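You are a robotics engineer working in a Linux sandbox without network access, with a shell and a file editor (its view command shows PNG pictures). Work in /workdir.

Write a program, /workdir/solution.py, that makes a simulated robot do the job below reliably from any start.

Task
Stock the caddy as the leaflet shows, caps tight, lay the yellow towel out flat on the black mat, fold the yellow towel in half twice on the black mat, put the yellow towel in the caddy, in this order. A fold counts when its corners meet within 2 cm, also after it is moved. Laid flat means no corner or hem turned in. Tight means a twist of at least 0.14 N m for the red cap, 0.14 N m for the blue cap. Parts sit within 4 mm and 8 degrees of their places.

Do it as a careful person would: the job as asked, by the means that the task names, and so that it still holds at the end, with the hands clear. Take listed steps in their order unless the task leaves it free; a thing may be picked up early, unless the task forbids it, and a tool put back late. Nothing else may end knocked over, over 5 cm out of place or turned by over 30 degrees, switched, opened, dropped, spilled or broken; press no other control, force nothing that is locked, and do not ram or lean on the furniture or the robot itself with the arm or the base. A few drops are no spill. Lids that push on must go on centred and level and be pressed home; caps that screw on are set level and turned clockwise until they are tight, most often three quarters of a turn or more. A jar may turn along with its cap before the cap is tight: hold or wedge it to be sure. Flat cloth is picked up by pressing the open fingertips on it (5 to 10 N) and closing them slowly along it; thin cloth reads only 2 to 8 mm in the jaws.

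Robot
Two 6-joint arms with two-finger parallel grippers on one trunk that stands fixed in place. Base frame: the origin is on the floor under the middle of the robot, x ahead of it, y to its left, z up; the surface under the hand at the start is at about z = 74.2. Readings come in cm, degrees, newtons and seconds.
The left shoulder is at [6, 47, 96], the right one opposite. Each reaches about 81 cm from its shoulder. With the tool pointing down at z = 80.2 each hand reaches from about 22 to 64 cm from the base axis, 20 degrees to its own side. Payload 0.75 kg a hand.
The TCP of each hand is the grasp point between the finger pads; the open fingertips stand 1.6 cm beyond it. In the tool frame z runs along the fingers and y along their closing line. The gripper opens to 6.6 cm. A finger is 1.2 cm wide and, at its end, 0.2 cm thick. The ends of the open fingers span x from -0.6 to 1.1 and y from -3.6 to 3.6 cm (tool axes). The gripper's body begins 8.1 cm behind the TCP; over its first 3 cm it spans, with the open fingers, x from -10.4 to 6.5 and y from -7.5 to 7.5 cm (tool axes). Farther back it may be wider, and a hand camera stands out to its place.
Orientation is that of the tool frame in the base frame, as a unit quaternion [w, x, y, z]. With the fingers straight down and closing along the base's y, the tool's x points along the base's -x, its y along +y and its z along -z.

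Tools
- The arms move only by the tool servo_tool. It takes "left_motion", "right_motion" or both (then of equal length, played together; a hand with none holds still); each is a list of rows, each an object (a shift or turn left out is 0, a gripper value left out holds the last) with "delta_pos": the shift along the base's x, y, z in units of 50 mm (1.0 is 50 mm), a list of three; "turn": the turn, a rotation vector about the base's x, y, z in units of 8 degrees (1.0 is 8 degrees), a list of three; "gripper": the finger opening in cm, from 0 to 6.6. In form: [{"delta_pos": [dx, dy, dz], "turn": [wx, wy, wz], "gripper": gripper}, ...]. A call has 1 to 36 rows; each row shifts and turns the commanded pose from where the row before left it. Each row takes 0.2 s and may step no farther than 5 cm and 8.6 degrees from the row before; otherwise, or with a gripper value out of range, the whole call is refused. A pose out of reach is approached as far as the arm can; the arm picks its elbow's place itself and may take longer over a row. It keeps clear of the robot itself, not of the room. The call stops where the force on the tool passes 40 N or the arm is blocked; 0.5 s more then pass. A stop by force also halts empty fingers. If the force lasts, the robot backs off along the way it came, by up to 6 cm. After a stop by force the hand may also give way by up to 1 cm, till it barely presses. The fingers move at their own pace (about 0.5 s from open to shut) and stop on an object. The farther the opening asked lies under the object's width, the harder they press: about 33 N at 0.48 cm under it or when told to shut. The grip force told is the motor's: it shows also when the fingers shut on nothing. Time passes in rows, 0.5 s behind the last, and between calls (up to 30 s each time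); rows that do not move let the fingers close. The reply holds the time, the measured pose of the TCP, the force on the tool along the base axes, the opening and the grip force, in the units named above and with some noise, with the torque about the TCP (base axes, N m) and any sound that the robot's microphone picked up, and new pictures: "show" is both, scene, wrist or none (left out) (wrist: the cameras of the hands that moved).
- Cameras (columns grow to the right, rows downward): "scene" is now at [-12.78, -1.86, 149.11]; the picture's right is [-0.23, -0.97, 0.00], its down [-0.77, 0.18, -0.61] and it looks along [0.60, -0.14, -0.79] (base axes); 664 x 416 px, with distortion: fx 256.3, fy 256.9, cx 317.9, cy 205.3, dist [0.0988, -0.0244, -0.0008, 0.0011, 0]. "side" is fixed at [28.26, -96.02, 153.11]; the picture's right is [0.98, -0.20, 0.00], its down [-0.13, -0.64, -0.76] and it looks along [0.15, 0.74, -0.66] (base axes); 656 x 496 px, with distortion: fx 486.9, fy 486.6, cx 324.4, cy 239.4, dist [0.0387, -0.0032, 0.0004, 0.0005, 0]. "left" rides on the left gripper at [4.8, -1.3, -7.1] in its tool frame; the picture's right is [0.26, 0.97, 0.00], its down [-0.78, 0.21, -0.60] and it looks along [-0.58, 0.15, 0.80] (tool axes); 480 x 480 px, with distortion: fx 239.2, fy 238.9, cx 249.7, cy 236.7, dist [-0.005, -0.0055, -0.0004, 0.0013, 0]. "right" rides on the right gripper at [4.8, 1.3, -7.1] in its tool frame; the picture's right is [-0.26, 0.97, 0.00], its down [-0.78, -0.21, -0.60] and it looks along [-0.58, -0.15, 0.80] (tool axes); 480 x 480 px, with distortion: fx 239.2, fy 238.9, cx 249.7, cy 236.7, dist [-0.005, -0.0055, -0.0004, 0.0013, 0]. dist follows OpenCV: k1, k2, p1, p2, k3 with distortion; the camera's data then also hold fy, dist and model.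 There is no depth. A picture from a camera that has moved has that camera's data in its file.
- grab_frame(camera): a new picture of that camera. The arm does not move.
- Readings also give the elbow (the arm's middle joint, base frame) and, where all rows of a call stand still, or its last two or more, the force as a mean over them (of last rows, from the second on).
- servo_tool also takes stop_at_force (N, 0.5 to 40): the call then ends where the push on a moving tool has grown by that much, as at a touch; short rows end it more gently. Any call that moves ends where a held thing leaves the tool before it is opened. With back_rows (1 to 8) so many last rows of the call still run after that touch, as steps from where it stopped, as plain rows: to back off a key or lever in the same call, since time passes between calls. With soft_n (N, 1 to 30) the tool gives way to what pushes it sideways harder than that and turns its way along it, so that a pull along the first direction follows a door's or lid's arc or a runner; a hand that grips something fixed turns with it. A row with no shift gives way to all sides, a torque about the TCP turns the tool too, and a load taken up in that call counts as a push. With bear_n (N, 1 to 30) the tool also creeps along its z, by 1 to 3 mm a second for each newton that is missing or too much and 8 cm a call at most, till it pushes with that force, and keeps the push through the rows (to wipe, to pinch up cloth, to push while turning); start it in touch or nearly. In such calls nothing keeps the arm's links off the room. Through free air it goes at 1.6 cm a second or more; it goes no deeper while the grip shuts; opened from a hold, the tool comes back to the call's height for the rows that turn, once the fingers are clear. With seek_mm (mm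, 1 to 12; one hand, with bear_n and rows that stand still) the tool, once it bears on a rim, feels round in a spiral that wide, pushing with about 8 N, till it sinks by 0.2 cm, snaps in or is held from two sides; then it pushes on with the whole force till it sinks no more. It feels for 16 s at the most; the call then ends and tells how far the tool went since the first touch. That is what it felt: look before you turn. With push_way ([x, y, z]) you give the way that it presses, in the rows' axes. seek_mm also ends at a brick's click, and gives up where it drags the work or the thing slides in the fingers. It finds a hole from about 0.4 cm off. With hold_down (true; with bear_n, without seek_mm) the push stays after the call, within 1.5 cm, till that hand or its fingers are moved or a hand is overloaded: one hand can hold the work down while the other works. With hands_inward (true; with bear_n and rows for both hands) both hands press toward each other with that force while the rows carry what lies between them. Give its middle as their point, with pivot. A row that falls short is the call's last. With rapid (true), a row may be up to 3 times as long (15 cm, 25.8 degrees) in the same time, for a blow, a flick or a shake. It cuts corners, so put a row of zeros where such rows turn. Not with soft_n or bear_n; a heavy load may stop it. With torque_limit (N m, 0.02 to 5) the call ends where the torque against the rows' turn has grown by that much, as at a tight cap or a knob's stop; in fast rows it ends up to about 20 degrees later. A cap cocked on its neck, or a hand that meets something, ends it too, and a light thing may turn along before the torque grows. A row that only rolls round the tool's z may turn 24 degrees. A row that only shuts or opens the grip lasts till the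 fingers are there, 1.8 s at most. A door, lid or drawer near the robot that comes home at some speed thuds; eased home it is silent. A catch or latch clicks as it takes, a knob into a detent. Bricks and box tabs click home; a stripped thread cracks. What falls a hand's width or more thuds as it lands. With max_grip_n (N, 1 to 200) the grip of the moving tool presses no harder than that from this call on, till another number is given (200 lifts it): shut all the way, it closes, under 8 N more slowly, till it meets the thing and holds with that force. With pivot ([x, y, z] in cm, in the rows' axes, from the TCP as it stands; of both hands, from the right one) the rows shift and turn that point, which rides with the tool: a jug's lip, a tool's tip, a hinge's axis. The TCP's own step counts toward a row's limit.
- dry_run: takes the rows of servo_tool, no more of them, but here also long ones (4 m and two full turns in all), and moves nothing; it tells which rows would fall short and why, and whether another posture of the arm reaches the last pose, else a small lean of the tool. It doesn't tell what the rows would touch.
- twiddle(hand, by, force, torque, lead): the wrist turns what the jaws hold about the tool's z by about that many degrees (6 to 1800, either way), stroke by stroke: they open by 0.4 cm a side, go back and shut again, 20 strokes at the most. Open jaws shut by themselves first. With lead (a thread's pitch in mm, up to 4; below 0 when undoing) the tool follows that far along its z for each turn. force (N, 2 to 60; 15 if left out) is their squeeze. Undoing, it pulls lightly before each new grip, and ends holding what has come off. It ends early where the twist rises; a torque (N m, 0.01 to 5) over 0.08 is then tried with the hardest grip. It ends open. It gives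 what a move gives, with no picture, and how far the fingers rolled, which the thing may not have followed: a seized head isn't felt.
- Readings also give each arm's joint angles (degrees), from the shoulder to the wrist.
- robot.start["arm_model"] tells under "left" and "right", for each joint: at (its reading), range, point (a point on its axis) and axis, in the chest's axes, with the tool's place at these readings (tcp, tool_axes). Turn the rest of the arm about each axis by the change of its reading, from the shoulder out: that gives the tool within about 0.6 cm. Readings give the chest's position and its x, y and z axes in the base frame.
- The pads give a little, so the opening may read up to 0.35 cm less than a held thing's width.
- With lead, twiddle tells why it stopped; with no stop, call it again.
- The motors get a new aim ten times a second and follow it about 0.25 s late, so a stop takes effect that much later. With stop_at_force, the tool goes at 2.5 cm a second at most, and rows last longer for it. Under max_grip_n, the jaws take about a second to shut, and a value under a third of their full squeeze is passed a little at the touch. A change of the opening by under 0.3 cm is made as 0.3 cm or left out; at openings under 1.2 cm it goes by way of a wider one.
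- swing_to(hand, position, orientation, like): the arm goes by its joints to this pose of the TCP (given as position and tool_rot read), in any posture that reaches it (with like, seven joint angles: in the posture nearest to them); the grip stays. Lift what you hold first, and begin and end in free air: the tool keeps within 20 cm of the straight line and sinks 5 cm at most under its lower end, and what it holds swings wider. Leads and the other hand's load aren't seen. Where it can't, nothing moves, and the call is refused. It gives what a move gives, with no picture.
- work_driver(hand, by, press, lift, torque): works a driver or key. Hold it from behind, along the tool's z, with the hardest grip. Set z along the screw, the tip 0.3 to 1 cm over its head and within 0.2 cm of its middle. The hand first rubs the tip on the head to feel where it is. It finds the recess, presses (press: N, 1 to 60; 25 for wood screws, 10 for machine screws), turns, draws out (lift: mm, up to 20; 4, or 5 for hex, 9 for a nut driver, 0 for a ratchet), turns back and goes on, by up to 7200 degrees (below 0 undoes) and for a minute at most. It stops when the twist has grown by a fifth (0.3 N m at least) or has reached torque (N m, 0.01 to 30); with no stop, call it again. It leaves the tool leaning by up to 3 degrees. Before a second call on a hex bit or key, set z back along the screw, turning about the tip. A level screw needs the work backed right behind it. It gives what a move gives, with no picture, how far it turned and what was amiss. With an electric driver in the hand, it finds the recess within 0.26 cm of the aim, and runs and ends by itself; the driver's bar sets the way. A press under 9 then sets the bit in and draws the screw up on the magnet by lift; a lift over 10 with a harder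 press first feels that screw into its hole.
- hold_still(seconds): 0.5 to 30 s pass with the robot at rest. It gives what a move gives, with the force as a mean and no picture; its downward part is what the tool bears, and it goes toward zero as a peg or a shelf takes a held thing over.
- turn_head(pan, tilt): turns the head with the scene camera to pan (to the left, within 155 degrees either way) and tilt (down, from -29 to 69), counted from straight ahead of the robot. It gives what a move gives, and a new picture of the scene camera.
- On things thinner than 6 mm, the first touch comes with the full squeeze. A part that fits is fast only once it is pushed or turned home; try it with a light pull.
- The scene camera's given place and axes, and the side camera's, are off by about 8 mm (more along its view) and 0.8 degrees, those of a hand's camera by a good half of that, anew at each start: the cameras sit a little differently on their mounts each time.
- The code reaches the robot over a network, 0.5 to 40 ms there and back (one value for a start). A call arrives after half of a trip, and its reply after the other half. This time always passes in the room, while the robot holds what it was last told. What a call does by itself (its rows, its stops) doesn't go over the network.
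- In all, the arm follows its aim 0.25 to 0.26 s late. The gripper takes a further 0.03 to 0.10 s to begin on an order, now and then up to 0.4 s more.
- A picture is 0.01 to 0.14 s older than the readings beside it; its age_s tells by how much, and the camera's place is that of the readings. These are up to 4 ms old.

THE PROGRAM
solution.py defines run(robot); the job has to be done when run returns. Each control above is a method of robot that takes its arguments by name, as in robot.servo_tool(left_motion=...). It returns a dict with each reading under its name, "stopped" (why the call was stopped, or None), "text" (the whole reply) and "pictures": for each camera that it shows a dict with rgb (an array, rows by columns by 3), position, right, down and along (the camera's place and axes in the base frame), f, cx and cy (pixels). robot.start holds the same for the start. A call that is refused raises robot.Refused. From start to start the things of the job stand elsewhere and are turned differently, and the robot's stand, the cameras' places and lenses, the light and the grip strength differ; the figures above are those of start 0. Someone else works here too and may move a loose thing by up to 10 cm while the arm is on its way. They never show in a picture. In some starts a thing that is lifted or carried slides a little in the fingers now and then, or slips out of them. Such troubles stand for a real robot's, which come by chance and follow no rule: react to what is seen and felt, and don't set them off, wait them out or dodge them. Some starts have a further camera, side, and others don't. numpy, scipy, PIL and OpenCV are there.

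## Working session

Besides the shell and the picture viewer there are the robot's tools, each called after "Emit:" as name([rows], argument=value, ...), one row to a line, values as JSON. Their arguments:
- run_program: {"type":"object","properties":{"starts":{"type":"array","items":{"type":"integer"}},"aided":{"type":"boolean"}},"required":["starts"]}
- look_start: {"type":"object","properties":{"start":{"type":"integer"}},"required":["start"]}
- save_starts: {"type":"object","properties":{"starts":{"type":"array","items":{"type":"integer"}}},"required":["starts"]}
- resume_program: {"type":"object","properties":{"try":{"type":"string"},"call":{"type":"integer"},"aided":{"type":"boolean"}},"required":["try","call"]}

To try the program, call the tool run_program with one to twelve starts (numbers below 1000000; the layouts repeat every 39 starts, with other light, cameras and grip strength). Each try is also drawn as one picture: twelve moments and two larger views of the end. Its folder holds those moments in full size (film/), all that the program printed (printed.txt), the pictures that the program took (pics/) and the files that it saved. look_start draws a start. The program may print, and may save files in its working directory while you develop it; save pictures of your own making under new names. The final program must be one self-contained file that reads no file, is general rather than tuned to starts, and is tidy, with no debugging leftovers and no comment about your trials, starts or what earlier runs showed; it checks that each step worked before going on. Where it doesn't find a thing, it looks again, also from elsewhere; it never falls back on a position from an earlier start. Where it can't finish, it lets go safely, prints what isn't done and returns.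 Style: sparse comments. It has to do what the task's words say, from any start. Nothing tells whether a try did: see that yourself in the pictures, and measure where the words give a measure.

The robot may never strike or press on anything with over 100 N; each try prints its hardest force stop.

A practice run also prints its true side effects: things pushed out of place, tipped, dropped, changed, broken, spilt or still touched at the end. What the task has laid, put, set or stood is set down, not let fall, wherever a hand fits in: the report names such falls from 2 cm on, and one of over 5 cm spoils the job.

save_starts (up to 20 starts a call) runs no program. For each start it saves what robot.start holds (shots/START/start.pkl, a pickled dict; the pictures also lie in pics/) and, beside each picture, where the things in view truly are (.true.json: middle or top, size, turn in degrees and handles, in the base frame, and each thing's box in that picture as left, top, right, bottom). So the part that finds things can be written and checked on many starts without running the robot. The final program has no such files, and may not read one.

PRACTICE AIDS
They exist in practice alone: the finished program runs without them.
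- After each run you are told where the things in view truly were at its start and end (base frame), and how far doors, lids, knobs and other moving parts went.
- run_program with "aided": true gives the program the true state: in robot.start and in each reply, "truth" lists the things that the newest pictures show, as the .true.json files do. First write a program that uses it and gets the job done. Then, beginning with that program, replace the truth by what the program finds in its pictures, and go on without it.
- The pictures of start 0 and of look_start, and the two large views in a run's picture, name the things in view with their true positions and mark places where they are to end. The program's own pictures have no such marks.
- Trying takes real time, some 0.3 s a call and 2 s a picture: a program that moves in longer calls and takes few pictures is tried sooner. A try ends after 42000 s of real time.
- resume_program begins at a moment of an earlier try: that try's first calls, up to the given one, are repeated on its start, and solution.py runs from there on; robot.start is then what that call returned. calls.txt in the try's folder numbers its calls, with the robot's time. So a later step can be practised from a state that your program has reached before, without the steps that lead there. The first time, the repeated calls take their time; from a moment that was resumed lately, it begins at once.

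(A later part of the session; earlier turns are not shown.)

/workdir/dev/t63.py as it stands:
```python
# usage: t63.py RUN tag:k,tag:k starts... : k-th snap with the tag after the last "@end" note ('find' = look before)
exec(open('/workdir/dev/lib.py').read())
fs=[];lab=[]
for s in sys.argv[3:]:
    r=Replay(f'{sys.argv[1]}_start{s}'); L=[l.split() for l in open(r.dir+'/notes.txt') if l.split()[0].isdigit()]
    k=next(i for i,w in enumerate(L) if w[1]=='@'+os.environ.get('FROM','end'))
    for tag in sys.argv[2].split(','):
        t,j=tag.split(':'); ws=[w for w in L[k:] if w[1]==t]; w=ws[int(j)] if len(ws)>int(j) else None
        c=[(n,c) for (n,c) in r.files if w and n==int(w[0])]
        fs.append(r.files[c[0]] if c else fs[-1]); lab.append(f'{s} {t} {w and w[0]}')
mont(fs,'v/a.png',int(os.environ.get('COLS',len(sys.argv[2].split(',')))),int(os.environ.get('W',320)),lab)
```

```bash
cd /workdir; python3 - <<'E'
import re
s=open('dev/t63.py').read()
print(s.count('FROM'))
E
W=300 python3 dev/t63.py 059 @end:0,@down:1,@freed:1,@sight:0,@swept:0,@sight:1 12 27 26 8 14; cp v/a.png v/a1.png
```

```text
1
```

View /workdir/v/a1.png

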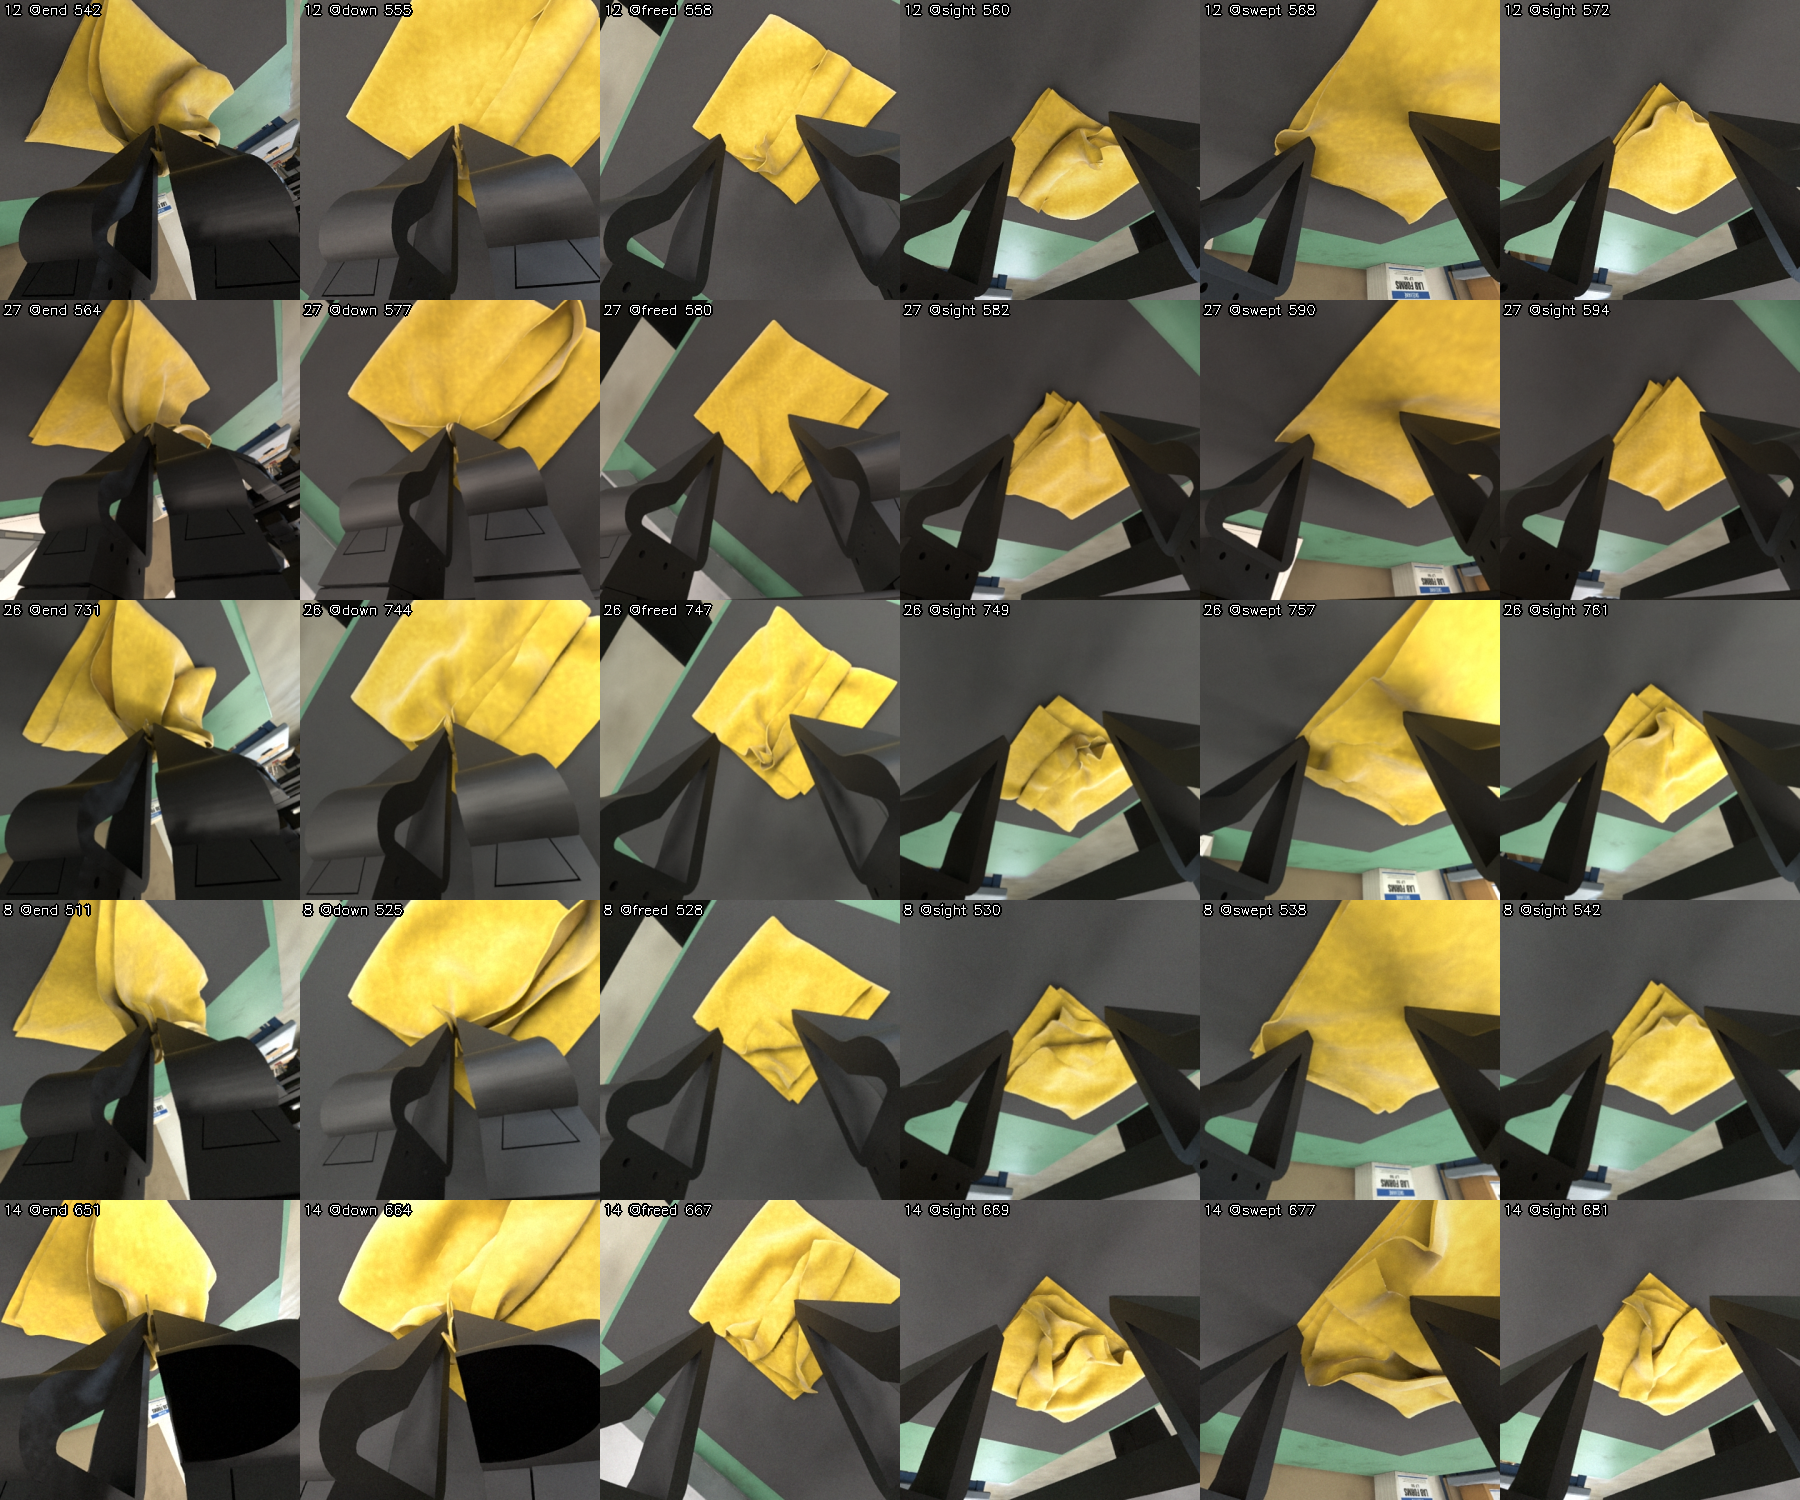

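```bash
cd /workdir; python3 dev/t73.py 048 2>&1 | grep -E "strip|@freed" | awk '/strip/{print; n=0; next} {if(n++<1)print}' | cut -c1-130; for s in 2 4 5 7 8 12 14 20 26 27 36; do grep -E " (grip|squeeze) " runs/059_start$s/notes.txt | tail -6 | tr '\n' '|' | cut -c1-260; echo; done
```

```text
048_start3 strip (-0.5  0.1) ( 0.4  0.2)
    @freed   4.1 L2-L1 (-2.0 -1.4) L3-L4 ( 1.0  0.0) L4-L1 (-0.3  1.7) z [0.3 0.6 1.7 2.4]
048_start7 strip ( 0.0  0.9) ( 0.2 -0.5)
    @freed   1.6 L2-L1 (-0.2  0.4) L3-L4 ( 1.2 -0.5) L4-L1 (-0.6  1.5) z [0.3 1.  2.3 2.8]
048_start8 strip (-0.1  0.6) ( 0.3  0.6)
    @freed   3.6 L2-L1 ( 0.1  0.6) L3-L4 ( 1.3 -0.8) L4-L1 (-1.2  3.4) z [0.3 0.7 2.2 3.3]
048_start12 strip (-0.5 -0.4) (-1.2  0.5)
    @freed   3.4 L2-L1 (-0.4 -0.4) L3-L4 ( 0.6 -0.9) L4-L1 (-1.9  2.6) z [1.1 1.  4.1 4.8]
048_start14 strip (-0.5  0.7) (-0.3 -0.2)
    @freed   2.6 L2-L1 (-0.1  0.8) L3-L4 ( 0.2 -0.2) L4-L1 (-0.6  2.5) z [0.7 0.6 0.8 1.5]
048_start15 strip (-1.1  0.3) ( 0.4  0.4)
    @freed   3.1 L2-L1 (-0.2  0.5) L3-L4 ( 1.1 -2.2) L4-L1 (-1.6  2.6) z [0.3 1.2 1.2 2.5]
048_start16 strip (-1.4 -0.1) ( 0.4 -1.0)
    @freed   10.1 L2-L1 (-1.7  0.0) L3-L4 (-1.3 -1.7) L4-L1 (-6.8  7.5) z [0.3 0.6 5.6 3.7]
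048_start17 strip (-0.6 -3.1) (-0.4 -0.7)
    @freed   3.4 L2-L1 (-1.0 -3.3) L3-L4 ( 1.1  0.6) L4-L1 (-1.4 -0.9) z [1.  0.6 2.9 2.6]
048_start28 strip (-0.9 -2.0) (-0.3 -2.4)
    @freed   6.7 L2-L1 (-3.5 -3.9) L3-L4 ( 3.5 -2.7) L4-L1 (-3.0  2.8) z [0.6 0.5 1.4 2.1]
048_start30 strip ( 0.1  0.1) ( 1.0  0.3)
    @freed   3.5 L2-L1 ( 0.3  0.2) L3-L4 ( 0.7  0.6) L4-L1 (-1.6  2.8) z [0.7 1.1 4.2 6. ]
048_start31 strip (-1.4  1.0) (-0.4  0.5)
    @freed   6.0 L2-L1 (-1.1  1.1) L3-L4 ( 6.0 -0.1) L4-L1 (-3.3  1.5) z [0.3 0.5 1.6 3.6]
1008 squeeze 4.30 20.60|1010 grip [3.97 2.44 0.00] 0.33 20.20|1024 squeeze 6.90 20.60|1026 grip [2.40 -1.40 0.00] 0.25 20.20|1116 squeeze 11.10 20.90|1118 grip [0.60 3.03 0.00] 0.50 20.00|

542 squeeze 3.40 18.40|544 grip [1.77 1.57 0.00] 0.36 18.70|558 squeeze 7.60 18.10|560 grip [2.37 -1.45 0.00] 0.21 18.20|642 squeeze 5.80 18.30|644 grip [-0.55 1.41 0.00] 0.33 18.80|

539 squeeze 18.00 20.40|541 grip [1.24 1.61 0.00] 0.29 20.40|555 squeeze 22.40 23.40|557 grip [2.48 -1.05 0.00] 0.75 22.70|640 squeeze 32.80 20.30|642 grip [-0.62 1.74 0.00] 0.32 20.20|

497 squeeze 24.40 23.60|499 grip [1.73 1.48 0.00] 0.35 24.50|513 squeeze 7.10 7.00|515 grip [2.45 -1.02 0.00] 0.22 6.00|576 squeeze 12.10 11.30|578 grip [-1.38 1.22 0.00] 0.80 10.80|

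488 squeeze 33.70 20.60|490 grip [1.72 1.90 0.00] 0.33 21.10|504 squeeze 8.90 20.10|506 grip [2.48 -0.94 0.00] 0.17 19.70|587 squeeze 33.30 20.70|589 grip [-1.74 1.58 0.00] 0.50 20.20|

519 squeeze 8.40 21.50|521 grip [1.61 1.56 0.00] 0.32 21.00|535 squeeze 33.60 20.30|537 grip [2.34 -1.09 0.00] 0.21 20.50|608 squeeze 32.80 21.20|610 grip [-1.60 2.42 0.00] 0.51 21.00|

628 squeeze 30.50 19.60|630 grip [1.24 2.14 0.00] 0.38 19.20|644 squeeze 31.20 19.30|646 grip [2.42 -0.82 0.00] 0.25 18.80|726 squeeze 4.60 19.10|728 grip [-2.13 -0.15 0.00] 0.23 18.90|

633 squeeze 5.70 5.90|635 grip [2.69 -1.03 0.00] 0.30 5.90|704 squeeze 7.10 7.10|706 grip [-2.88 0.58 0.00] 0.71 6.50|737 squeeze 5.90 5.70|739 grip [-2.73 2.54 0.00] 0.67 2.90|

724 squeeze 9.00 20.10|726 grip [2.44 -1.22 0.00] 0.20 20.10|784 squeeze 17.30 19.10|786 grip [-1.63 0.69 0.00] 0.35 18.80|817 squeeze 6.70 20.70|819 grip [-2.96 5.13 0.00] 0.39 21.00|

866 grip [2.09 1.28 0.00] 0.17 19.90|902 squeeze 6.20 7.30 20.20 20.00|905 grip [2.16 -1.24 0.00] 0.17 20.30|905 grip [1.94 1.07 0.00] 0.17 20.10|994 squeeze 5.30 20.40|996 grip [1.38 1.35 0.00] 0.36 20.60|

624 squeeze 25.90 26.10|626 grip [1.74 1.74 0.00] 0.35 25.90|640 squeeze 26.20 26.20|642 grip [2.61 -0.99 0.00] 0.18 25.70|710 squeeze 26.20 26.00|712 grip [-1.02 0.40 0.00] 0.28 26.50|
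```

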